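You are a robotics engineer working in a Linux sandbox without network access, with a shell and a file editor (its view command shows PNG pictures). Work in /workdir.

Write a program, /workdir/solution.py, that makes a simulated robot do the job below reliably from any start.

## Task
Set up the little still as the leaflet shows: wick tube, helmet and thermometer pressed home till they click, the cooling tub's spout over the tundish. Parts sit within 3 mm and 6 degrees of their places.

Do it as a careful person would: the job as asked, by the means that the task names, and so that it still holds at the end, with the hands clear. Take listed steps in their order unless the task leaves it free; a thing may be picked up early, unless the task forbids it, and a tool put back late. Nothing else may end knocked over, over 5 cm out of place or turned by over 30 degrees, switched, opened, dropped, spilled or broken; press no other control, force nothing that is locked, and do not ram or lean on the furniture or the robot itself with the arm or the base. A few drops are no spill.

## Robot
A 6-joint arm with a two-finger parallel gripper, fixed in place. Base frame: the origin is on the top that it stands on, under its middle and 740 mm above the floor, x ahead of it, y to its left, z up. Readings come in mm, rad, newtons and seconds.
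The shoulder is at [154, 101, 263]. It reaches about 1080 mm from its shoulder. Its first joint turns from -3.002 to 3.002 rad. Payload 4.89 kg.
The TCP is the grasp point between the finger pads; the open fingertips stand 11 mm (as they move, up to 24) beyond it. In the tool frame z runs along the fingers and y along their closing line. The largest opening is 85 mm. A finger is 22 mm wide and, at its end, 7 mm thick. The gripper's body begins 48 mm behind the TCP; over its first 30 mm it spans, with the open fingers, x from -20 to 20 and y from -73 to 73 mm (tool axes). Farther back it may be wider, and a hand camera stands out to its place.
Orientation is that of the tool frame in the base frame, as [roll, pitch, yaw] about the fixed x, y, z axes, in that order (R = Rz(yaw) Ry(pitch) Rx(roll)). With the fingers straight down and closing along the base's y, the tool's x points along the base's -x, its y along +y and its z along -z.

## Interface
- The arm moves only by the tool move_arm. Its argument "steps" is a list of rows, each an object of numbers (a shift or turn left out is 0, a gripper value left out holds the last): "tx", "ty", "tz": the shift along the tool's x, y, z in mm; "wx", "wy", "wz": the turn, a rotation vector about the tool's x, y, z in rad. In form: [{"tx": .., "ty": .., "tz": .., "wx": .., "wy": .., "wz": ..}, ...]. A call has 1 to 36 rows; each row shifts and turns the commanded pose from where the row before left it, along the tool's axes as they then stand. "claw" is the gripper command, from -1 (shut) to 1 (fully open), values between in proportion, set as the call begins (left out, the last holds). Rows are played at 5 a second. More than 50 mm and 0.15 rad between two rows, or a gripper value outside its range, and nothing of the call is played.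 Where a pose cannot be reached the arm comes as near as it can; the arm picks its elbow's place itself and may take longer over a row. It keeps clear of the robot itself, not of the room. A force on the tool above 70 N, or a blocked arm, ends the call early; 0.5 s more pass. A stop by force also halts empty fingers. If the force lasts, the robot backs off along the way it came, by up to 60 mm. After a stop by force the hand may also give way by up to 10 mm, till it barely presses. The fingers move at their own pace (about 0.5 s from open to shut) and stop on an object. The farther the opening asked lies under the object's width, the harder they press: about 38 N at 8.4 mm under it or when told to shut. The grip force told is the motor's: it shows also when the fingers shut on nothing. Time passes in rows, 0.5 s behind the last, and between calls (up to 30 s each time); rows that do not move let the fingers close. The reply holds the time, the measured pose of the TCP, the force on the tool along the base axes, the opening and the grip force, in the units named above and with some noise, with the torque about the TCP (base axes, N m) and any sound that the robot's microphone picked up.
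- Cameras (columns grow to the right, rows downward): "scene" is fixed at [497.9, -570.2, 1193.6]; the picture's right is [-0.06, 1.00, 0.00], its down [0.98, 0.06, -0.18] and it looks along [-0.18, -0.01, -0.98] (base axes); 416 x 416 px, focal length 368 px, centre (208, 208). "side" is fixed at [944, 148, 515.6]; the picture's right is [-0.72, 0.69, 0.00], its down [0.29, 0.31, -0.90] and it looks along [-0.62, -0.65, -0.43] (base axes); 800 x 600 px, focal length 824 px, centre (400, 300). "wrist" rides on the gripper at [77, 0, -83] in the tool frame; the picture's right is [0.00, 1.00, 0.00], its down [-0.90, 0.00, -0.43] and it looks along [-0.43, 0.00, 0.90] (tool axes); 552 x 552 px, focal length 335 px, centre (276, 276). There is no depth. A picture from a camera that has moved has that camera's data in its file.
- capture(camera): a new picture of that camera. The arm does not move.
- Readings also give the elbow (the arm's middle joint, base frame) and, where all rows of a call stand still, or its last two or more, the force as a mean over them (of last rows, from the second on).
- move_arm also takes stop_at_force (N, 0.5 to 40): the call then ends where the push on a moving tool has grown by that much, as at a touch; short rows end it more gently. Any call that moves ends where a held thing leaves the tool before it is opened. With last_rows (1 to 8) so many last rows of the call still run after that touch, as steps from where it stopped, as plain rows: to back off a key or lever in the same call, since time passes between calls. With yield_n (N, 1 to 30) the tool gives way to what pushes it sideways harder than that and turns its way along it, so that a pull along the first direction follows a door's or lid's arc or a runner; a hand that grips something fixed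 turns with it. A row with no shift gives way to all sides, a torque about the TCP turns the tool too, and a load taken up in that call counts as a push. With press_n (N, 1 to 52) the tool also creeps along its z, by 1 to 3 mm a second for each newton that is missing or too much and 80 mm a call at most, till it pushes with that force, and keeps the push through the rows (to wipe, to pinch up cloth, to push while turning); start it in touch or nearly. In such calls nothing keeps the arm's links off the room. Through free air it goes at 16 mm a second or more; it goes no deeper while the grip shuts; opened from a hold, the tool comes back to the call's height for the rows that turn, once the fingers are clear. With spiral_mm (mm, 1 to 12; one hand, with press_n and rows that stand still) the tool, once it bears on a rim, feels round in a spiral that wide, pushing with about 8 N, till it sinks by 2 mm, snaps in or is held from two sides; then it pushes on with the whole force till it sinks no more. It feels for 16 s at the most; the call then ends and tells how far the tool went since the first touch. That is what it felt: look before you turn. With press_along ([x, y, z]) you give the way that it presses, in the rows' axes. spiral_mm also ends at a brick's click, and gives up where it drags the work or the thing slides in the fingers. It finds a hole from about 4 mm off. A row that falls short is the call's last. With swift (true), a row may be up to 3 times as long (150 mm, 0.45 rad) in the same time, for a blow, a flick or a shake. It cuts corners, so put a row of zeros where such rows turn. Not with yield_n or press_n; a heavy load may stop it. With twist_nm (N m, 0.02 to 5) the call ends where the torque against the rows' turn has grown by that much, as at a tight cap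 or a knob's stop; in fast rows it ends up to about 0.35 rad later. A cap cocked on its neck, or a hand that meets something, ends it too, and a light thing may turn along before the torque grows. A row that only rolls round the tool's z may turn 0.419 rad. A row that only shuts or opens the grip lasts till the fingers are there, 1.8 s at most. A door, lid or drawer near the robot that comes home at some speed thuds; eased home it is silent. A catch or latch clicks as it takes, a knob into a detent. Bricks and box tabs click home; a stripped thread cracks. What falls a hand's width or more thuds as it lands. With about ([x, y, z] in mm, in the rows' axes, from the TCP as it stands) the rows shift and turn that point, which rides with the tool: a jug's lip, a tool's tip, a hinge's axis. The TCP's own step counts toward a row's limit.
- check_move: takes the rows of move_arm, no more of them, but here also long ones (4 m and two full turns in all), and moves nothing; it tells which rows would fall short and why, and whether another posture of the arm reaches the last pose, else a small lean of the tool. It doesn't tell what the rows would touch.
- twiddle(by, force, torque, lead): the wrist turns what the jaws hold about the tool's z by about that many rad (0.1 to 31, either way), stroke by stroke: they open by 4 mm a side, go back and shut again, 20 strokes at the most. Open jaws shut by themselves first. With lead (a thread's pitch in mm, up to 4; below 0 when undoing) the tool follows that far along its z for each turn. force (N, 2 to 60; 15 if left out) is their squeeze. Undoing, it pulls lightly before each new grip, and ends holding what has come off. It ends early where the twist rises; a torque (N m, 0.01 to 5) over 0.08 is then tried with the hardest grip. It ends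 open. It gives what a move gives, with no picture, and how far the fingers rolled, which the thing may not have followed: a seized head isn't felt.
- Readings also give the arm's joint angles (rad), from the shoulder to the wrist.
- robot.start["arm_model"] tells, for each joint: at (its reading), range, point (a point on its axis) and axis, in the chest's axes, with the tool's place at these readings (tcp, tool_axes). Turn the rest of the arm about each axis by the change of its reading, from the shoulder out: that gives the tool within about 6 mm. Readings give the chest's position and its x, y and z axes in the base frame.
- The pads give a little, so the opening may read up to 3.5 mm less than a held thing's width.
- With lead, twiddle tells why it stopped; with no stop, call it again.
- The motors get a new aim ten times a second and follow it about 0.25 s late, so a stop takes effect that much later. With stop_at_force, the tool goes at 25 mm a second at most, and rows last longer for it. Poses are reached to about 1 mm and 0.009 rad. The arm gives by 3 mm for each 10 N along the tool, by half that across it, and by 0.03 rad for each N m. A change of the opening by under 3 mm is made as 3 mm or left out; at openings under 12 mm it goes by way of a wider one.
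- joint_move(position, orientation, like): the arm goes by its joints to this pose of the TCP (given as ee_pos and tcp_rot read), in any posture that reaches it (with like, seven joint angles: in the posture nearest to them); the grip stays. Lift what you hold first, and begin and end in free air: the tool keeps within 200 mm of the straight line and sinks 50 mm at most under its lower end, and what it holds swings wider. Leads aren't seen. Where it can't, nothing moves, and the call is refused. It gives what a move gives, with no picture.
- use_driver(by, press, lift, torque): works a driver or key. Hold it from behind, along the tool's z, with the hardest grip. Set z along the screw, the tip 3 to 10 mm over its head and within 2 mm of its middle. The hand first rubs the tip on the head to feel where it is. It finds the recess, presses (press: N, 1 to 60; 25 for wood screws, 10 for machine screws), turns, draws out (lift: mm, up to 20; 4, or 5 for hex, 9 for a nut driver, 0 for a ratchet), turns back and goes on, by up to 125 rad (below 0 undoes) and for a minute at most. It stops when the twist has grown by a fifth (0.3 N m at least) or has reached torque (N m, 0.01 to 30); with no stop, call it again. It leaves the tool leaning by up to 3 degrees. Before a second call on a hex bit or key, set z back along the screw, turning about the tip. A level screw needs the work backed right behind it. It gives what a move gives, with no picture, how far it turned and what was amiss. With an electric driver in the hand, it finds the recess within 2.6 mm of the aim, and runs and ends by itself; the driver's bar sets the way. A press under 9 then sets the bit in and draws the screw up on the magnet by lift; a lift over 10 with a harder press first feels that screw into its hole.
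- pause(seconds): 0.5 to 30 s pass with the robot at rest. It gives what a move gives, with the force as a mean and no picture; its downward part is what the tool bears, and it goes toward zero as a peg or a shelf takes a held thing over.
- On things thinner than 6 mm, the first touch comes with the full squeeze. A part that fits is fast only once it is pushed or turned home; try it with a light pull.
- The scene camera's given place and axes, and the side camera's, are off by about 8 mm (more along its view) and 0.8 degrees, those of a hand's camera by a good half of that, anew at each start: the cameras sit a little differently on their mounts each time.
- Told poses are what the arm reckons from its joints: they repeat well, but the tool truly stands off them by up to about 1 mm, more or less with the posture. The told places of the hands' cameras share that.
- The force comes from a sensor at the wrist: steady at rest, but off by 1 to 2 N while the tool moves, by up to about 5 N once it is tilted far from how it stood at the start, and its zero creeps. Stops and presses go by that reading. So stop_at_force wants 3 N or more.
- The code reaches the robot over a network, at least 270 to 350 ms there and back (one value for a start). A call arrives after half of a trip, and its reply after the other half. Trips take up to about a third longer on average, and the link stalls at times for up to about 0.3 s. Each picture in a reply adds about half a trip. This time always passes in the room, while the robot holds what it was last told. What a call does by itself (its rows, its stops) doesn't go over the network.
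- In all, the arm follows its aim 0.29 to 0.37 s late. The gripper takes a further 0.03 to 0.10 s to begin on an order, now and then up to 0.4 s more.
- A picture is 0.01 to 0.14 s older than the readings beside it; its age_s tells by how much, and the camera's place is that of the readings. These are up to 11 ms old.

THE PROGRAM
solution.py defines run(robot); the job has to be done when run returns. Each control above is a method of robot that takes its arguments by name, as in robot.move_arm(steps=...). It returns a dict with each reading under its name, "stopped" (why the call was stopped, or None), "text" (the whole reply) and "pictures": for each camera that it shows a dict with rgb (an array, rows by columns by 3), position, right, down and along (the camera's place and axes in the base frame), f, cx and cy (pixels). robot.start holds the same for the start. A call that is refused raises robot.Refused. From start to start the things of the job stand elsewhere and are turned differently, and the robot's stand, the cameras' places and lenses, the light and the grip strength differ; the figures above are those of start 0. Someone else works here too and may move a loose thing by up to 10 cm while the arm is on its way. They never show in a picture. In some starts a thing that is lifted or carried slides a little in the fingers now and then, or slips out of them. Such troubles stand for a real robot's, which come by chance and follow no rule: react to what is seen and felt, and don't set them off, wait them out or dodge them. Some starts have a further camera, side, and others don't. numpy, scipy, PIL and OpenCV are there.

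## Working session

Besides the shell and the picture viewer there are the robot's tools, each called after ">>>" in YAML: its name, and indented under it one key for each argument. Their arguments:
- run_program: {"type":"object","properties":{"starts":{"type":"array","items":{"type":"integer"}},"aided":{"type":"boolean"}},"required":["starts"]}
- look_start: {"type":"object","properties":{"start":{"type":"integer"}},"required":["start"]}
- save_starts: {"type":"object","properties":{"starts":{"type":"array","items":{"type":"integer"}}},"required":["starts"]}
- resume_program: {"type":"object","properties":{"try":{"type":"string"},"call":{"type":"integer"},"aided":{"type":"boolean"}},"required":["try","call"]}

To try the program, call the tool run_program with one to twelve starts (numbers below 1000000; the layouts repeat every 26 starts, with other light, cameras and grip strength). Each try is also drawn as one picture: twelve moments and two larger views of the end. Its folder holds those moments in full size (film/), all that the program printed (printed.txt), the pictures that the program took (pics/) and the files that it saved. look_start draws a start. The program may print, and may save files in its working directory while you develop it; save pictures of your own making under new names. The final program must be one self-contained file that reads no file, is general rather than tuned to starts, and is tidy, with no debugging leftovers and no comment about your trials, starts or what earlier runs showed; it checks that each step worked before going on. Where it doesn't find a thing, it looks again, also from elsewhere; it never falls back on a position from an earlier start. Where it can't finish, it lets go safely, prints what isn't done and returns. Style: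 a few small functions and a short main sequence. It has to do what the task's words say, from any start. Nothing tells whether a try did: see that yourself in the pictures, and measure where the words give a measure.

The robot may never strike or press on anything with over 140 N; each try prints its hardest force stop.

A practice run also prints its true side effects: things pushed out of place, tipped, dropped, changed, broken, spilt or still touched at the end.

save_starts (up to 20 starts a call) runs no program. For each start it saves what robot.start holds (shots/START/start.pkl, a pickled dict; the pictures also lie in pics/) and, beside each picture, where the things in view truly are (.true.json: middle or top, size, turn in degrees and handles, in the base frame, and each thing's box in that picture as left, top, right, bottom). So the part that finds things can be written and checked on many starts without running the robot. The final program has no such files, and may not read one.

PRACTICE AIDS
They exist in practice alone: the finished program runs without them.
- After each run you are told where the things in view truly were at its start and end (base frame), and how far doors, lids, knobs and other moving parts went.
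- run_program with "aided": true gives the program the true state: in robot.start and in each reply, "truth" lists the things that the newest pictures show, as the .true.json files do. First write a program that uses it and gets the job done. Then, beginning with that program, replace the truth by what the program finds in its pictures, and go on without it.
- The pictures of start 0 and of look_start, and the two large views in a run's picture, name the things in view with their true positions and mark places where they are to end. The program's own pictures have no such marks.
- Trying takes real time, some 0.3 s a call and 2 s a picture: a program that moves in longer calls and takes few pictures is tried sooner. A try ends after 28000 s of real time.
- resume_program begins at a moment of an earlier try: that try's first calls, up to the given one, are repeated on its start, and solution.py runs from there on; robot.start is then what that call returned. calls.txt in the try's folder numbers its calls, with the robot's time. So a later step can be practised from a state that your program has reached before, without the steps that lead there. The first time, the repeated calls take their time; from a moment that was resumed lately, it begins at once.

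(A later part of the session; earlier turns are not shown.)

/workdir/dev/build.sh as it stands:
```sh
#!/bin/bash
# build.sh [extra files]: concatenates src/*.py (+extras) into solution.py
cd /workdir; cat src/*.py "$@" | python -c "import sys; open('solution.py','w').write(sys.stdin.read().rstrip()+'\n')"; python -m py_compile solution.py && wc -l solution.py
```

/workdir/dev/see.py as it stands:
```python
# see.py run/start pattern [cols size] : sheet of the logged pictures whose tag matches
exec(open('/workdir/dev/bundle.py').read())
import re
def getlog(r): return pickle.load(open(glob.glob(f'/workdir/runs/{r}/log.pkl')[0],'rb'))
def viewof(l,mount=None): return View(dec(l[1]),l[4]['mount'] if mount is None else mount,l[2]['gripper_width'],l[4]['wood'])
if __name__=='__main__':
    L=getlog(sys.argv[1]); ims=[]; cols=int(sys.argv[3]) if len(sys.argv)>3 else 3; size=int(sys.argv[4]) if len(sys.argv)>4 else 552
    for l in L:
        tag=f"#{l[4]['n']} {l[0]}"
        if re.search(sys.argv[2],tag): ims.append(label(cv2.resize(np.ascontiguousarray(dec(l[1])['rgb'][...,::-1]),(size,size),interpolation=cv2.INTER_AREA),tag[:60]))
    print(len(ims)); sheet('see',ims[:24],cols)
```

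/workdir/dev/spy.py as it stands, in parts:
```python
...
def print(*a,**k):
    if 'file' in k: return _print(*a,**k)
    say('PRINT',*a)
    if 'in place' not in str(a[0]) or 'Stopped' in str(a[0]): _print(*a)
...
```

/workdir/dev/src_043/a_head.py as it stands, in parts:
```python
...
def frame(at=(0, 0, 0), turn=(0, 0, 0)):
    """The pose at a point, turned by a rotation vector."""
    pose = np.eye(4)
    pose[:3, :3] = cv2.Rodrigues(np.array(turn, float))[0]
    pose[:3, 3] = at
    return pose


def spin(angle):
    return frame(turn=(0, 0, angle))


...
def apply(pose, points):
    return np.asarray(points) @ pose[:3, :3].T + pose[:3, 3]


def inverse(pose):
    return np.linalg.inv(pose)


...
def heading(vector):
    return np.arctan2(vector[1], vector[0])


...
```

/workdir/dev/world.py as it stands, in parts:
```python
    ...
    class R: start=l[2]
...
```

```bash
cd /workdir && dev/build.sh dev/spy.py; df -h /workdir | tail -1; cat dev/ev.sh; cat dev/table.py
```

```text
2391 solution.py
/dev/vda        252G  9.0G   73G  11% /
#!/bin/bash
for d in /workdir/runs/$1*; do echo "--${d##*/} $(tail -1 $d/trace.txt)"; grep -E "PRINT|TRUTH MOVED|push_home $|plan_regrip|find_in_seat|stopped|Traceback" $d/trace.txt | grep -v "in place$" | cut -c1-${2:-190}; done
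# table.py globs : final true offsets (board frame), each part; reference = mean of burner & flask? no: racked pipe
exec(open('/workdir/dev/see.py').read().split("if __name__")[0])
A=(-72.5,12.8); Q=(87.5,12.8); F=(87.5,-47.2)
REF=dict(burner=(*A,32),tube=(*A,52),trivet=(*A,51),boiler=(*A,116),sieve=(*A,149),helmet=(*A,177),thermometer=(*A,252),pipe=(6.8,12.8,206.4),worm=(*Q,138),tub=(87.5,-4,126),flask=(*F,38),tundish=(*F,62))
print(' '*8+''.join(f'{k[:7]:>12}' for k in REF)); E=[]
for d in sorted(sum((glob.glob(f'/workdir/runs/{g}') for g in sys.argv[1:]),[])):
    try: L=getlog(d.split('/')[-1])
    except Exception: continue
    p=next(x for l in L for x in l[3] or [] if 'pipe' in x['name']); ch=np.array(L[0][2]['chest axes']); yaw=np.round(np.radians(p['yaw'])/(np.pi/2))*np.pi/2+heading(ch[0])
    B=frame([*p['centre'][:2],0])@spin(yaw)@frame((-306.9,-72.8,0))
    t={x['name'].split()[-1]:x for l in L for x in l[3] or []}
    e=np.array([[*(apply(inverse(B),t[k]['centre'])-ref),t[k]['tilt']] for k,ref in REF.items()]); E.append(e)
    print(f"{d.split('/')[-1].replace('start',''):8}"+''.join(f"{a:5.1f}{b:5.1f}{'t%d'%c if 0<c<10 else '  ' if c==0 else '!!'}" for a,b,z,c in e))
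E=np.array(E); print('median  '+''.join(f"{a:5.1f}{b:5.1f}  " for a,b,z,c in np.median(E,0)))
```

>>> run_program:
  starts: [3000,3001,3002,3003,3004,3005,3006,3007,3008,3013,3020,3024]
  aided: true

```text
start 3000: the program ran to its end; ended at 1667 s after 673 calls; force stops 0; side effects: none; picture: runs/044_start3000/film.png
truly, at the start (base frame, mm): spirit burner middle [426.0, -457.0, 16.0], turned 50.0 degrees; iron trivet middle [390.0, -630.0, 35.0], turned -102.0 degrees; copper boiler middle [262.0, -935.0, 36.0], turned 15.0 degrees; mash sieve middle [421.0, -343.0, 16.0], turned 139.0 degrees; sample flask middle [403.0, -530.0, 22.0], turned -106.0 degrees; enamel tundish middle [401.0, -129.0, 16.0], turned 58.0 degrees; cooling tub middle [385.0, -261.0, 34.0], turned -84.0 degrees; copper worm middle [-1.0, -382.0, 42.0], turned 22.0 degrees; swan neck pipe middle [180.0, -201.0, 53.0], turned 90.0 degrees; brass wick tube middle [284.0, -186.0, 8.0], turned -88.0 degrees; copper helmet middle [451.0, -837.0, 35.0], turned -54.0 degrees; still thermometer middle [376.0, -46.0, 12.0], turned -67.0 degrees
truly, at the end (base frame, mm): spirit burner middle [240.0, -580.0, 32.0], turned 35.0 degrees; iron trivet middle [241.0, -580.0, 51.0], turned -150.0 degrees; copper boiler middle [240.0, -579.0, 116.0], turned 29.0 degrees; mash sieve middle [241.0, -579.0, 149.0], turned 124.0 degrees; sample flask middle [300.0, -421.0, 38.0], turned -76.0 degrees; enamel tundish middle [300.0, -421.0, 62.0], turned 29.0 degrees; cooling tub middle [257.0, -420.0, 126.0], turned 90.0 degrees; copper worm middle [240.0, -420.0, 138.0], turned 46.0 degrees; swan neck pipe middle [240.0, -501.0, 206.0], turned 91.0 degrees; brass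 wick tube middle [240.0, -580.0, 52.0], turned 75.0 degrees; copper helmet middle [240.0, -579.0, 177.0], turned -75.0 degrees; still thermometer middle [241.0, -580.0, 252.0], turned -111.0 degrees
trivet: something is in the fingers' way

start 3001: the program ran to its end; ended at 1261 s after 551 calls; force stops 0; side effects: none; picture: runs/044_start3001/film.png
truly, at the start (base frame, mm): spirit burner middle [490.0, -362.0, 16.0], turned 132.0 degrees; iron trivet middle [256.0, -673.0, 35.0], turned 152.0 degrees; copper boiler middle [412.0, -693.0, 36.0], turned 110.0 degrees; mash sieve middle [438.0, -582.0, 16.0], turned -69.0 degrees; sample flask middle [478.0, -249.0, 22.0], turned -67.0 degrees; enamel tundish middle [126.0, -401.0, 16.0], turned 69.0 degrees; cooling tub middle [407.0, -142.0, 34.0], turned 68.0 degrees; copper worm middle [417.0, -14.0, 42.0], turned 21.0 degrees; swan neck pipe middle [228.0, -100.0, 53.0], turned 90.0 degrees; brass wick tube middle [380.0, -218.0, 10.0], turned -103.0 degrees; copper helmet middle [475.0, -806.0, 35.0], turned 172.0 degrees; still thermometer middle [407.0, -420.0, 12.0], turned -104.0 degrees
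truly, at the end (base frame, mm): spirit burner middle [288.0, -479.0, 32.0], turned 117.0 degrees; iron trivet middle [289.0, -478.0, 51.0], turned -150.0 degrees; copper boiler middle [289.0, -478.0, 116.0], turned 93.0 degrees; mash sieve middle [290.0, -479.0, 149.0], turned -67.0 degrees; sample flask middle [348.0, -319.0, 38.0], turned -82.0 degrees; enamel tundish middle [348.0, -319.0, 62.0], turned 158.0 degrees; cooling tub middle [306.0, -318.0, 126.0], turned 90.0 degrees; copper worm middle [289.0, -318.0, 138.0], turned -30.0 degrees; swan neck pipe middle [289.0, -399.0, 206.0], turned 90.0 degrees; brass wick tube middle [288.0, -479.0, 52.0], turned -88.0 degrees; copper helmet middle [289.0, -478.0, 177.0], turned 161.0 degrees; still thermometer middle [289.0, -478.0, 252.0], turned -164.0 degrees

start 3002: the program ran to its end; ended at 1345 s after 565 calls; force stops 0; side effects: none; picture: runs/044_start3002/film.png
truly, at the start (base frame, mm): spirit burner middle [338.0, -748.0, 16.0], turned -44.0 degrees; iron trivet middle [252.0, -856.0, 35.0], turned -80.0 degrees; copper boiler middle [461.0, -668.0, 36.0], turned -118.0 degrees; mash sieve middle [158.0, -444.0, 16.0], turned -18.0 degrees; sample flask middle [479.0, -409.0, 22.0], turned -160.0 degrees; enamel tundish middle [170.0, -325.0, 16.0], turned 64.0 degrees; cooling tub middle [425.0, -167.0, 34.0], turned -55.0 degrees; copper worm middle [391.0, -322.0, 42.0], turned -75.0 degrees; swan neck pipe middle [230.0, -201.0, 53.0], turned 90.0 degrees; brass wick tube middle [145.0, -385.0, 10.0], turned -8.0 degrees; copper helmet middle [399.0, -837.0, 35.0], turned -84.0 degrees; still thermometer middle [479.0, -272.0, 12.0], turned 162.0 degrees
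truly, at the end (base frame, mm): spirit burner middle [289.0, -580.0, 32.0], turned -38.0 degrees; iron trivet middle [290.0, -580.0, 51.0], turned -150.0 degrees; copper boiler middle [290.0, -580.0, 116.0], turned -133.0 degrees; mash sieve middle [289.0, -580.0, 149.0], turned 0.0 degrees; sample flask middle [350.0, -420.0, 38.0], turned -175.0 degrees; enamel tundish middle [350.0, -420.0, 62.0], turned 79.0 degrees; cooling tub middle [307.0, -420.0, 126.0], turned 90.0 degrees; copper worm middle [290.0, -420.0, 138.0], turned -87.0 degrees; swan neck pipe middle [290.0, -501.0, 206.0], turned 90.0 degrees; brass wick tube middle [289.0, -580.0, 52.0], turned -7.0 degrees; copper helmet middle [290.0, -580.0, 177.0], turned -94.0 degrees; still thermometer middle [290.0, -581.0, 252.0], turned 133.0 degrees

start 3003: the program ran to its end; ended at 1362 s after 597 calls; force stops 0; side effects: none; picture: runs/044_start3003/film.png
truly, at the start (base frame, mm): spirit burner middle [384.0, -796.0, 16.0], turned -179.0 degrees; iron trivet middle [235.0, -930.0, 35.0], turned 37.0 degrees; copper boiler middle [269.0, -749.0, 36.0], turned 137.0 degrees; mash sieve middle [416.0, -523.0, 16.0], turned -98.0 degrees; sample flask middle [436.0, -617.0, 22.0], turned 126.0 degrees; enamel tundish middle [160.0, -463.0, 16.0], turned -78.0 degrees; cooling tub middle [-16.0, -549.0, 34.0], turned -104.0 degrees; copper worm middle [410.0, -429.0, 42.0], turned 51.0 degrees; swan neck pipe middle [180.0, -251.0, 53.0], turned 90.0 degrees; brass wick tube middle [140.0, -631.0, 10.0], turned -44.0 degrees; copper helmet middle [351.0, -931.0, 35.0], turned -88.0 degrees; still thermometer middle [367.0, -626.0, 12.0], turned -3.0 degrees
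truly, at the end (base frame, mm): spirit burner middle [240.0, -631.0, 32.0], turned 169.0 degrees; iron trivet middle [241.0, -630.0, 51.0], turned -30.0 degrees; copper boiler middle [241.0, -630.0, 116.0], turned 137.0 degrees; mash sieve middle [241.0, -630.0, 149.0], turned -116.0 degrees; sample flask middle [301.0, -471.0, 38.0], turned 127.0 degrees; enamel tundish middle [301.0, -471.0, 62.0], turned 102.0 degrees; cooling tub middle [258.0, -470.0, 126.0], turned 90.0 degrees; copper worm middle [241.0, -470.0, 138.0], turned 31.0 degrees; swan neck pipe middle [241.0, -550.0, 206.0], turned 90.0 degrees; brass wick tube middle [240.0, -631.0, 52.0], turned 1.0 degrees; copper helmet middle [241.0, -630.0, 177.0], turned -164.0 degrees; still thermometer middle [241.0, -629.0, 252.0], turned 43.0 degrees

start 3004: the program ran to its end; ended at 1643 s after 642 calls; force stops 0; side effects: none; picture: runs/044_start3004/film.png
truly, at the start (base frame, mm): spirit burner middle [387.0, -760.0, 16.0], turned 61.0 degrees; iron trivet middle [383.0, -885.0, 35.0], turned 31.0 degrees; copper boiler middle [393.0, -609.0, 36.0], turned -100.0 degrees; mash sieve middle [515.0, -753.0, 16.0], turned -175.0 degrees; sample flask middle [431.0, -280.0, 22.0], turned 83.0 degrees; enamel tundish middle [279.0, -245.0, 16.0], turned 118.0 degrees; cooling tub middle [404.0, -176.0, 34.0], turned -165.0 degrees; copper worm middle [383.0, 22.0, 20.0], turned -97.0 degrees; swan neck pipe middle [229.0, -101.0, 53.0], turned 90.0 degrees; brass wick tube middle [201.0, -371.0, 10.0], turned 0.0 degrees; copper helmet middle [261.0, -650.0, 35.0], turned -72.0 degrees; still thermometer middle [308.0, -68.0, 20.0], turned 64.0 degrees
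truly, at the end (base frame, mm): spirit burner middle [289.0, -479.0, 32.0], turned 17.0 degrees; iron trivet middle [290.0, -480.0, 51.0], turned -150.0 degrees; copper boiler middle [289.0, -480.0, 116.0], turned -100.0 degrees; mash sieve middle [289.0, -479.0, 149.0], turned 171.0 degrees; sample flask middle [349.0, -320.0, 38.0], turned 112.0 degrees; enamel tundish middle [349.0, -320.0, 62.0], turned 28.0 degrees; cooling tub middle [306.0, -320.0, 126.0], turned 90.0 degrees; copper worm middle [290.0, -320.0, 138.0], turned 118.0 degrees; swan neck pipe middle [290.0, -401.0, 206.0], turned 90.0 degrees; brass wick tube middle [289.0, -479.0, 52.0], turned -45.0 degrees; copper helmet middle [289.0, -480.0, 177.0], turned -61.0 degrees; still thermometer middle [290.0, -480.0, 252.0], turned -57.0 degrees

start 3005: the program ran to its end; ended at 1454 s after 624 calls; force stops 0; side effects: none; picture: runs/044_start3005/film.png
truly, at the start (base frame, mm): spirit burner middle [433.0, -821.0, 16.0], turned -150.0 degrees; iron trivet middle [181.0, -1010.0, 35.0], turned 119.0 degrees; copper boiler middle [243.0, -805.0, 36.0], turned 114.0 degrees; mash sieve middle [427.0, -537.0, 16.0], turned -48.0 degrees; sample flask middle [425.0, -618.0, 22.0], turned 38.0 degrees; enamel tundish middle [396.0, -147.0, 16.0], turned 70.0 degrees; cooling tub middle [404.0, -361.0, 34.0], turned -91.0 degrees; copper worm middle [313.0, -370.0, 42.0], turned 25.0 degrees; swan neck pipe middle [180.0, -251.0, 53.0], turned 90.0 degrees; brass wick tube middle [327.0, -179.0, 10.0], turned -94.0 degrees; copper helmet middle [313.0, -977.0, 35.0], turned -51.0 degrees; still thermometer middle [394.0, -221.0, 12.0], turned 159.0 degrees
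truly, at the end (base frame, mm): spirit burner middle [240.0, -630.0, 32.0], turned -165.0 degrees; iron trivet middle [240.0, -630.0, 51.0], turned -149.0 degrees; copper boiler middle [241.0, -629.0, 116.0], turned 115.0 degrees; mash sieve middle [241.0, -629.0, 149.0], turned -67.0 degrees; sample flask middle [300.0, -470.0, 38.0], turned 53.0 degrees; enamel tundish middle [300.0, -470.0, 62.0], turned 39.0 degrees; cooling tub middle [258.0, -470.0, 126.0], turned 90.0 degrees; copper worm middle [241.0, -470.0, 138.0], turned 9.0 degrees; swan neck pipe middle [241.0, -550.0, 206.0], turned 90.0 degrees; brass wick tube middle [240.0, -630.0, 52.0], turned -123.0 degrees; copper helmet middle [241.0, -629.0, 177.0], turned -141.0 degrees; still thermometer middle [241.0, -629.0, 252.0], turned 139.0 degrees
sieve: it slipped out of the fingers

start 3006: the program ran to its end; ended at 1252 s after 571 calls; force stops 0; side effects: none; picture: runs/044_start3006/film.png
truly, at the start (base frame, mm): spirit burner middle [309.0, -818.0, 16.0], turned -147.0 degrees; iron trivet middle [365.0, -925.0, 35.0], turned 5.0 degrees; copper boiler middle [154.0, -797.0, 36.0], turned 1.0 degrees; mash sieve middle [379.0, -426.0, 16.0], turned 87.0 degrees; sample flask middle [370.0, -332.0, 22.0], turned -63.0 degrees; enamel tundish middle [263.0, -314.0, 24.0], turned -83.0 degrees; cooling tub middle [384.0, -202.0, 34.0], turned -165.0 degrees; copper worm middle [54.0, -383.0, 42.0], turned 144.0 degrees; swan neck pipe middle [180.0, -251.0, 53.0], turned 90.0 degrees; brass wick tube middle [419.0, -282.0, 10.0], turned -180.0 degrees; copper helmet middle [426.0, -611.0, 35.0], turned 134.0 degrees; still thermometer middle [406.0, -504.0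, 12.0], turned 167.0 degrees
truly, at the end (base frame, mm): spirit burner middle [240.0, -629.0, 32.0], turned -86.0 degrees; iron trivet middle [240.0, -630.0, 51.0], turned -30.0 degrees; copper boiler middle [241.0, -629.0, 116.0], turned 14.0 degrees; mash sieve middle [241.0, -629.0, 149.0], turned 72.0 degrees; sample flask middle [300.0, -470.0, 38.0], turned 12.0 degrees; enamel tundish middle [300.0, -470.0, 62.0], turned -98.0 degrees; cooling tub middle [257.0, -471.0, 126.0], turned 90.0 degrees; copper worm middle [240.0, -470.0, 138.0], turned 163.0 degrees; swan neck pipe middle [241.0, -550.0, 206.0], turned 91.0 degrees; brass wick tube middle [240.0, -629.0, 52.0], turned 136.0 degrees; copper helmet middle [241.0, -629.0, 177.0], turned 116.0 degrees; still thermometer middle [241.0, -630.0, 252.0], turned -163.0 degrees

start 3007: the program ran to its end; ended at 1420 s after 629 calls; force stops 0; side effects: none; picture: runs/044_start3007/film.png
truly, at the start (base frame, mm): spirit burner middle [450.0, -616.0, 16.0], turned -27.0 degrees; iron trivet middle [279.0, -674.0, 35.0], turned 14.0 degrees; copper boiler middle [455.0, -373.0, 36.0], turned 53.0 degrees; mash sieve middle [437.0, -507.0, 16.0], turned -136.0 degrees; sample flask middle [333.0, -217.0, 22.0], turned -73.0 degrees; enamel tundish middle [379.0, 16.0, 16.0], turned -146.0 degrees; cooling tub middle [413.0, -180.0, 34.0], turned -2.0 degrees; copper worm middle [124.0, -262.0, 42.0], turned 106.0 degrees; swan neck pipe middle [230.0, -100.0, 53.0], turned 90.0 degrees; brass wick tube middle [390.0, -94.0, 10.0], turned 164.0 degrees; copper helmet middle [289.0, -866.0, 35.0], turned -94.0 degrees; still thermometer middle [168.0, -411.0, 12.0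], turned 11.0 degrees
truly, at the end (base frame, mm): spirit burner middle [290.0, -479.0, 32.0], turned -28.0 degrees; iron trivet middle [291.0, -480.0, 51.0], turned 90.0 degrees; copper boiler middle [291.0, -479.0, 116.0], turned 24.0 degrees; mash sieve middle [292.0, -478.0, 149.0], turned -150.0 degrees; sample flask middle [349.0, -320.0, 38.0], turned -73.0 degrees; enamel tundish middle [349.0, -320.0, 62.0], turned -161.0 degrees; cooling tub middle [308.0, -320.0, 126.0], turned 89.0 degrees; copper worm middle [291.0, -318.0, 138.0], turned 135.0 degrees; swan neck pipe middle [291.0, -399.0, 206.0], turned 90.0 degrees; brass wick tube middle [290.0, -479.0, 52.0], turned 165.0 degrees; copper helmet middle [291.0, -479.0, 177.0], turned 125.0 degrees; still thermometer middle [291.0, -479.0, 252.0], turned 25.0 degrees
helmet: something has been moved

start 3008: the program ran to its end; ended at 1361 s after 575 calls; force stops 0; side effects: none; picture: runs/044_start3008/film.png
truly, at the start (base frame, mm): spirit burner middle [205.0, -754.0, 16.0], turned -99.0 degrees; iron trivet middle [256.0, -896.0, 35.0], turned -108.0 degrees; copper boiler middle [465.0, -508.0, 36.0], turned 86.0 degrees; mash sieve middle [373.0, -937.0, 16.0], turned 128.0 degrees; sample flask middle [170.0, -560.0, 22.0], turned -167.0 degrees; enamel tundish middle [371.0, -77.0, 16.0], turned -112.0 degrees; cooling tub middle [468.0, -158.0, 34.0], turned -172.0 degrees; copper worm middle [459.0, -338.0, 42.0], turned -172.0 degrees; swan neck pipe middle [228.0, -250.0, 53.0], turned 90.0 degrees; brass wick tube middle [113.0, -389.0, 10.0], turned -136.0 degrees; copper helmet middle [441.0, -787.0, 35.0], turned 161.0 degrees; still thermometer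 middle [209.0, -647.0, 12.0], turned -3.0 degrees
truly, at the end (base frame, mm): spirit burner middle [290.0, -628.0, 32.0], turned -98.0 degrees; iron trivet middle [288.0, -629.0, 51.0], turned 90.0 degrees; copper boiler middle [288.0, -628.0, 116.0], turned 57.0 degrees; mash sieve middle [287.0, -628.0, 149.0], turned 173.0 degrees; sample flask middle [349.0, -469.0, 38.0], turned 163.0 degrees; enamel tundish middle [349.0, -469.0, 62.0], turned -125.0 degrees; cooling tub middle [305.0, -469.0, 126.0], turned 90.0 degrees; copper worm middle [288.0, -469.0, 138.0], turned 154.0 degrees; swan neck pipe middle [288.0, -548.0, 206.0], turned 90.0 degrees; brass wick tube middle [290.0, -628.0, 52.0], turned -119.0 degrees; copper helmet middle [288.0, -628.0, 177.0], turned 156.0 degrees; still thermometer middle [288.0, -628.0, 252.0], turned 13.0 degrees

start 3013: the program ran to its end; ended at 1437 s after 631 calls; force stops 0; side effects: none; picture: runs/044_start3013/film.png
truly, at the start (base frame, mm): spirit burner middle [441.0, -755.0, 16.0], turned 95.0 degrees; iron trivet middle [274.0, -920.0, 35.0], turned 42.0 degrees; copper boiler middle [229.0, -692.0, 36.0], turned 46.0 degrees; mash sieve middle [496.0, -451.0, 16.0], turned 126.0 degrees; sample flask middle [499.0, -352.0, 22.0], turned 63.0 degrees; enamel tundish middle [285.0, -96.0, 24.0], turned -123.0 degrees; cooling tub middle [430.0, -211.0, 34.0], turned -53.0 degrees; copper worm middle [137.0, -344.0, 42.0], turned 8.0 degrees; swan neck pipe middle [230.0, -151.0, 53.0], turned 90.0 degrees; brass wick tube middle [194.0, -317.0, 10.0], turned -110.0 degrees; copper helmet middle [515.0, -556.0, 35.0], turned -154.0 degrees; still thermometer middle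 [182.0, -397.0, 12.0], turned -98.0 degrees
truly, at the end (base frame, mm): spirit burner middle [290.0, -530.0, 32.0], turned 80.0 degrees; iron trivet middle [290.0, -530.0, 51.0], turned -30.0 degrees; copper boiler middle [289.0, -529.0, 116.0], turned 61.0 degrees; mash sieve middle [289.0, -528.0, 149.0], turned 110.0 degrees; sample flask middle [350.0, -371.0, 38.0], turned 108.0 degrees; enamel tundish middle [350.0, -371.0, 62.0], turned -108.0 degrees; cooling tub middle [307.0, -371.0, 126.0], turned 90.0 degrees; copper worm middle [290.0, -370.0, 138.0], turned 42.0 degrees; swan neck pipe middle [289.0, -449.0, 207.0], turned 90.0 degrees; brass wick tube middle [290.0, -530.0, 52.0], turned -81.0 degrees; copper helmet middle [289.0, -529.0, 177.0], turned -165.0 degrees; still thermometer middle [289.0, -528.0, 252.0], turned -168.0 degrees

start 3020: the program ran to its end; ended at 1345 s after 591 calls; force stops 0; side effects: none; picture: runs/044_start3020/film.png
truly, at the start (base frame, mm): spirit burner middle [487.0, -757.0, 16.0], turned 10.0 degrees; iron trivet middle [375.0, -822.0, 35.0], turned -11.0 degrees; copper boiler middle [234.0, -859.0, 36.0], turned -73.0 degrees; mash sieve middle [407.0, -480.0, 16.0], turned 111.0 degrees; sample flask middle [456.0, -267.0, 22.0], turned -1.0 degrees; enamel tundish middle [433.0, -368.0, 16.0], turned -139.0 degrees; cooling tub middle [407.0, -39.0, 34.0], turned 154.0 degrees; copper worm middle [360.0, -303.0, 20.0], turned -171.0 degrees; swan neck pipe middle [229.0, -201.0, 53.0], turned 90.0 degrees; brass wick tube middle [480.0, -537.0, 10.0], turned 96.0 degrees; copper helmet middle [469.0, -609.0, 35.0], turned -14.0 degrees; still thermometer middle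 [382.0, -277.0, 9.0], turned -163.0 degrees; leaflet middle [46.0, -781.0, 133.0], turned 90.0 degrees
truly, at the end (base frame, mm): spirit burner middle [290.0, -580.0, 32.0], turned -5.0 degrees; iron trivet middle [290.0, -580.0, 51.0], turned -30.0 degrees; copper boiler middle [290.0, -579.0, 116.0], turned -59.0 degrees; mash sieve middle [290.0, -578.0, 149.0], turned 154.0 degrees; sample flask middle [350.0, -420.0, 38.0], turned -31.0 degrees; enamel tundish middle [350.0, -420.0, 62.0], turned -140.0 degrees; cooling tub middle [307.0, -421.0, 126.0], turned 90.0 degrees; copper worm middle [289.0, -420.0, 138.0], turned -85.0 degrees; swan neck pipe middle [290.0, -500.0, 207.0], turned 90.0 degrees; brass wick tube middle [290.0, -580.0, 52.0], turned 82.0 degrees; copper helmet middle [290.0, -579.0, 177.0], turned -27.0 degrees; still thermometer middle [290.0, -579.0, 252.0], turned 117.0 degrees

start 3024: the program ran to its end; ended at 1534 s after 627 calls; force stops 0; side effects: none; picture: runs/044_start3024/film.png
truly, at the start (base frame, mm): spirit burner middle [186.0, -636.0, 16.0], turned -70.0 degrees; iron trivet middle [240.0, -847.0, 35.0], turned -59.0 degrees; copper boiler middle [283.0, -696.0, 36.0], turned 93.0 degrees; mash sieve middle [448.0, -439.0, 16.0], turned -158.0 degrees; sample flask middle [378.0, -204.0, 22.0], turned -124.0 degrees; enamel tundish middle [225.0, -306.0, 10.0], turned -178.0 degrees; cooling tub middle [479.0, -283.0, 34.0], turned -21.0 degrees; copper worm middle [258.0, -191.0, 28.0], turned -80.0 degrees; swan neck pipe middle [230.0, -151.0, 53.0], turned 90.0 degrees; brass wick tube middle [506.0, -46.0, 10.0], turned -85.0 degrees; copper helmet middle [455.0, -622.0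, 35.0], turned 178.0 degrees; still thermometer middle [215.0, -437.0, 9.0], turned -137.0 degrees
truly, at the end (base frame, mm): spirit burner middle [290.0, -531.0, 32.0], turned -55.0 degrees; iron trivet middle [290.0, -529.0, 51.0], turned -150.0 degrees; copper boiler middle [290.0, -529.0, 116.0], turned 108.0 degrees; mash sieve middle [291.0, -528.0, 149.0], turned 174.0 degrees; sample flask middle [349.0, -371.0, 38.0], turned -124.0 degrees; enamel tundish middle [349.0, -371.0, 62.0], turned -112.0 degrees; cooling tub middle [307.0, -370.0, 126.0], turned 90.0 degrees; copper worm middle [291.0, -370.0, 138.0], turned -135.0 degrees; swan neck pipe middle [291.0, -451.0, 206.0], turned 90.0 degrees; brass wick tube middle [290.0, -531.0, 52.0], turned -147.0 degrees; copper helmet middle [290.0, -529.0, 177.0], turned 165.0 degrees; still thermometer middle [290.0, -530.0, 252.0], turned -140.0 degrees
```

```bash
cd /workdir; export OMP_NUM_THREADS=1 OPENBLAS_NUM_THREADS=1; python dev/table.py '044_*'; dev/ev.sh 044 150
```

```text
              burner        tube      trivet      boiler       sieve      helmet     thermom        pipe        worm         tub       flask     tundish
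044_3000  0.4 -0.0    0.4 -0.0    0.4 -1.0    1.4 -0.0    1.4 -1.0    1.4 -0.0    0.4 -1.0    0.1 -0.0    0.4 -0.0    0.4 -0.2   -0.6 -0.0   -0.6 -0.0t2
044_3001  0.4 -0.0    0.4 -0.0    1.4 -1.0    1.4 -1.0    0.4 -2.0    1.4 -1.0    1.4 -1.0t1  1.1 -1.0    1.4 -1.0    1.4 -1.2    0.4 -0.0    0.4 -0.0  
044_3002  0.4  1.0    0.4  1.0    0.4 -0.0    0.4 -0.0    0.4  1.0    0.4 -0.0   -0.6 -0.0    0.1 -0.0    0.4  0.0    0.4 -0.2    0.4  0.0    0.4  0.0  
044_3003 -0.6 -0.0   -0.6 -0.0    0.4 -1.0    0.4 -1.0    0.4 -1.0    0.4 -1.0    1.4 -1.0t1  1.1 -1.0    0.4 -1.0t1  0.4 -1.2   -0.6 -1.0   -0.6 -1.0t2
044_3004  1.4 -0.0    1.4 -0.0    0.4 -1.0    0.4 -0.0    1.4 -0.0    0.4 -0.0    0.4 -1.0t1  0.1 -1.0    0.4 -1.0    0.4 -0.2    0.4 -0.0    0.4 -0.0t1
044_3005  0.4 -0.0    0.4 -0.0    0.4 -0.0    1.4 -1.0    1.4 -1.0    1.4 -1.0    1.4 -1.0t1  1.1 -1.0    0.4 -1.0    0.4 -1.2    0.4 -0.0    0.4 -0.0  
044_3006  1.4 -0.0    1.4 -0.0    0.4 -0.0    1.4 -1.0    1.4 -1.0    1.4 -1.0    0.4 -1.0    1.1 -1.0    0.4 -0.0   -0.6 -0.2    0.4 -0.0    0.4 -0.0  
044_3007  0.4 -0.0    0.4 -0.0   -0.6 -1.0    0.4 -1.0    1.4 -2.0    0.4 -1.0    0.4 -1.0    1.1 -1.0    1.4 -1.0   -0.6 -1.2   -0.6  1.0   -0.6  1.0  
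044_3008  1.4 -2.0    1.4 -2.0    0.4 -0.0    1.4 -0.0    1.4  1.0    1.4 -0.0    1.4 -0.0t1  2.1 -0.0    0.4 -0.0t1  0.4 -0.2    0.4 -1.0    0.4 -1.0  
044_3013  0.4 -0.0    0.4 -0.0    0.4 -0.0    1.4  1.0    2.4  1.0    1.4  1.0    2.4  1.0t1  2.1  1.0    0.4 -0.0t2 -0.6 -0.2   -0.6 -0.0   -0.6 -0.0  
044_3020  0.4 -1.0    0.4 -1.0    0.4 -1.0    1.4 -1.0    2.4 -1.0    1.4 -1.0    1.4 -1.0t2  1.1 -1.0    0.4  0.0t2 -0.6 -1.2    0.4 -1.0    0.4 -1.0  
044_3024 -0.6 -0.0   -0.6 -0.0    1.4 -0.0    1.4 -0.0    2.4 -1.0    1.4 -0.0    0.4 -0.0t1  0.1 -1.0    0.4 -1.0    0.4 -0.2   -0.6  1.0   -0.6  1.0t1
median    0.4 -0.0    0.4 -0.0    0.4 -0.5    1.4 -0.5    1.4 -1.0    1.4 -0.5    0.9 -1.0    1.1 -1.0    0.4 -0.5    0.4 -0.2    0.4 -0.0    0.4 -0.0  
--044_start3000 #673 END 1666.9 435.10441835
#111   plan_regrip cost 18.4 lean 30/16 to [  98.3 -450.2   30.6] tilt 49 73s
#207 PRINT trivet: something is in the fingers' way
#210    TRUTH MOVED trivet [390.0, -630.0, 35.0] [423.0, -678.0, 35.0] 0
--044_start3001 #551 END 1261.1 285.715302671
--044_start3002 #565 END 1344.5 235.797672194
--044_start3003 #597 END 1361.5 245.597766252
--044_start3004 #642 END 1643.2 380.434693466
#455   plan_regrip cost 5.1 lean 15/15 to [ 444.9 -171.3   34.3] tilt 90
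--044_start3005 #624 END 1454.0 216.295292949
#225    MOVE sieve:carry<hover<put<move_home ['stop_at_force'] wrist_force: [-1.2, 0.5, -1.3] | gripper_width: 0.0 | stopped in row 1: the held thing 
#225 PRINT sieve: it slipped out of the fingers
#230    TRUTH MOVED sieve [427.0, -537.0, 16.0] [447.0, -549.0, 16.0] 0
--044_start3006 #571 END 1251.5 207.215415697
--044_start3007 #629 END 1420.0 336.811679071
#268    TRUTH MOVED helmet [289.0, -866.0, 35.0] [242.0, -892.0, 35.0] 0
#268 PRINT helmet: something has been moved
--044_start3008 #575 END 1360.9 308.972708731
--044_start3013 #631 END 1437.2 293.467243961
#521   plan_regrip cost 20.5 lean 30/53 to [ 490.7 -463.9   25.7] tilt 97 34s
--044_start3020 #591 END 1344.8 297.097794222
--044_start3024 #627 END 1533.4 432.507170303
```

```bash
cd /workdir && export OMP_NUM_THREADS=1 OPENBLAS_NUM_THREADS=1; cat > dev/hist.py <<'E'
# mean true offsets (board frame) of the stack's parts at the start of each later step
exec(open('/workdir/dev/see.py').read().split("if __name__")[0])
np.set_printoptions(precision=2,suppress=True,linewidth=200)
A=(-72.5,12.8); R={}
steps=['boiler','sieve','helmet','flask','swan neck','thermometer','END']
for d in sorted(sum((glob.glob(f'/workdir/runs/{g}') for g in sys.argv[1:]),[])):
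    try: L=getlog(d.split('/')[-1])
    except Exception: continue
    if len(L[-1][4]['seated'])<12: continue
    p=next(x for l in L for x in l[3] or [] if 'pipe' in x['name']); ch=np.array(L[0][2]['chest axes']); yaw=np.round(np.radians(p['yaw'])/(np.pi/2))*np.pi/2+heading(ch[0])
    B=frame([*p['centre'][:2],0])@spin(yaw)@frame((-306.9,-72.8,0))
    for s in steps:
        t={x['name'].split()[-1]:x for l in L if s=='END' or s not in l[4]['seated'] and not (l[0].startswith(s+':') ) for x in l[3] or []}
        for k in ('burner','trivet','boiler','sieve','helmet','thermometer'):
            if k not in t: continue
            e=apply(inverse(B),t[k]['centre'])[:2]-A
            if np.hypot(*e)<6: R.setdefault((k,s),[]).append(e)
for k in ('burner','trivet','boiler','sieve','helmet','thermometer'):
    print(f'{k:8}',*[f"{s[:6]}:{np.mean(R[k,s],0)}±{np.std(R[k,s],0).mean():.1f}" for s in steps if len(R.get((k,s),[]))>9])
print(len(R['sieve','END']))
E
python dev/hist.py '039_*' '040_*' '042_*' '044_*'
```

```text
burner   boiler:[ 0.54 -0.3 ]±0.6 sieve:[ 0.54 -0.3 ]±0.6 helmet:[ 0.54 -0.3 ]±0.6 flask:[ 0.54 -0.3 ]±0.6 swan n:[ 0.54 -0.3 ]±0.6 thermo:[ 0.54 -0.3 ]±0.6 END:[ 0.54 -0.3 ]±0.6
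trivet   boiler:[ 0.67 -0.39]±0.5 sieve:[ 0.49 -0.41]±0.6 helmet:[ 0.51 -0.44]±0.6 flask:[ 0.51 -0.5 ]±0.5 swan n:[ 0.51 -0.5 ]±0.5 thermo:[ 0.56 -0.5 ]±0.5 END:[ 0.56 -0.5 ]±0.5
boiler   sieve:[ 0.99 -0.32]±0.6 helmet:[ 1.01 -0.37]±0.6 flask:[ 0.88 -0.39]±0.7 swan n:[ 0.88 -0.39]±0.7 thermo:[ 0.99 -0.39]±0.7 END:[ 1.11 -0.44]±0.7
sieve    helmet:[ 1.13 -0.44]±0.7 flask:[ 1.01 -0.48]±0.8 swan n:[ 1.01 -0.48]±0.8 thermo:[ 1.24 -0.57]±0.8 END:[ 1.24 -0.59]±0.8
helmet   flask:[ 0.88 -0.39]±0.7 swan n:[ 0.88 -0.39]±0.7 thermo:[ 0.99 -0.39]±0.7 END:[ 1.11 -0.44]±0.7
thermometer END:[ 1.06 -0.39]±0.9
44
```

```bash
cd /workdir && dev/build.sh && diff dev/solution_041.py solution.py; sed -n 1,40p solution.py; grep -nE "open\(|pickle|truth|start [0-9]|TODO|debug" solution.py
```

```text
2290 solution.py
1365,1366c1365,1366
< def sweep(start, goal, detour):
<     """The way that turns all joints evenly, but swings the arm aside by `detour` halfway."""
---
> def sweep(start, goal):
>     """The way that turns all joints evenly."""
1368c1368,1376
<     return lambda s: spin(detour * np.sin(np.pi * s)) @ arm_chain(first + s * (last - first))[0]
---
>     return lambda s: arm_chain(first + s * (last - first))[0]
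> 
> 
> def detours(start, goal):
>     """Pairs of sweeps that meet where the arm has swung aside: halfway, at first or at last."""
>     for swing, share in itertools.product((0.4, -0.4, 0.8, -0.8, 1.2, -1.2), (0.5, 0, 1)):
>         via = nudged(sweep(start, goal)(share), np.r_[0, 0, 0, swing * UP], SHOULDER)
>         if arm_joints(via) is not None:
>             yield sweep(start, via), sweep(via, goal)
1416,1418c1424,1425
<     for (detour, extra), (up, down) in itertools.product(((0, 9), (0, -1), (0.4, -1), (-0.4, -1)), pairs):
<         across = sweep(up[-1], down[-1], detour)
<         if is_clear(across, room, MARGIN + extra):
---
>     for extra, (up, down) in itertools.product((9, -1), pairs):
>         if is_clear(across := sweep(up[-1], down[-1]), room, MARGIN + extra):
1419a1427,1430
>     for up, down in pairs[::-10]:
>         for ways in detours(up[-1], down[-1]):
>             if all(is_clear(way, room, MARGIN - 1) for way in ways):
>                 return [through(up), *ways, through(down[::-1])]
1427c1438
<     way, rise = sweep(start, goal, 0), goal[2, 3] - start[2, 3]
---
>     way, rise = sweep(start, goal), goal[2, 3] - start[2, 3]
1474a1486
>         self.trail = []             # and those that it has set out from
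1559a1572,1582
>     def route_to(self, goal):
>         """A route to a pose, if need be back along the way that the tool has come."""
>         route, here = [], self.tool
>         earlier = [pose for pose in self.trail[-6:] if self.room(pose) >= MARGIN]
>         while not (onward := find_route(here, goal, self.room)):
>             if not earlier:
>                 raise Trouble("there is no free way")
>             if back := find_route(here, via := earlier.pop(), self.room):
>                 route, here = route + back, via
>         return route + onward
> 
1561,1563c1584,1585
<         route = find_route(self.tool, goal, self.room)
<         if route is None:
<             raise Trouble("there is no free way")
---
>         route = self.route_to(goal)
>         self.trail.append(self.tool)
1984c2006
< def lower(arm, part, drop):
---
> def lower(arm, part, drop, slack):
1990c2012
<         if arm.tool[2, 3] - drop[2, 3] > part.slack:
---
>         if arm.tool[2, 3] - drop[2, 3] > slack:
1992c2014
<     return arm.tool[2, 3] - drop[2, 3] <= part.slack
---
>     return arm.tool[2, 3] - drop[2, 3] <= slack
2013c2035
< def seat(arm, part, drop):
---
> def seat(arm, part, drop, slack):
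2016c2038
<     entered = lower(arm, part, drop)
---
>     entered = lower(arm, part, drop, slack)
2042c2064
<     for _ in range(3):
---
>     for trust in (3.5 * part.base.wobbly, 0, 0):    # a spiral may cock it in a base that can lean, so that comes last
2044c2066
<         if seat(arm, part, drop):
---
>         if seat(arm, part, drop, part.slack + trust):
"""Sets up the little still in the leaflet's order.

Every part has a surface model. The wrist camera, calibrated on the base board, fits these
models to edges and colours; grasps and paths are chosen clear of everything that was found.
Lengths are in mm, angles in rad, and poses are 4 x 4 matrices in the robot's base frame.
"""
import copy
import heapq
import itertools
from contextlib import suppress
from dataclasses import dataclass, replace
from functools import cache

import cv2
import numpy as np
from scipy import ndimage
from scipy.optimize import linear_sum_assignment
from scipy.spatial import ConvexHull, KDTree
from scipy.spatial.transform import Rotation

UP = np.array([0.0, 0.0, 1.0])


class Trouble(Exception):
    """A step did not work out."""


# ---------------------------------------------------------------- poses

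def frame(at=(0, 0, 0), turn=(0, 0, 0)):
    """The pose at a point, turned by a rotation vector."""
    pose = np.eye(4)
    pose[:3, :3] = cv2.Rodrigues(np.array(turn, float))[0]
    pose[:3, 3] = at
    return pose


def spin(angle):
    return frame(turn=(0, 0, angle))
```

```bash
cd /workdir && cp solution.py dev/solution_045.py
```

```text
(no output)
```

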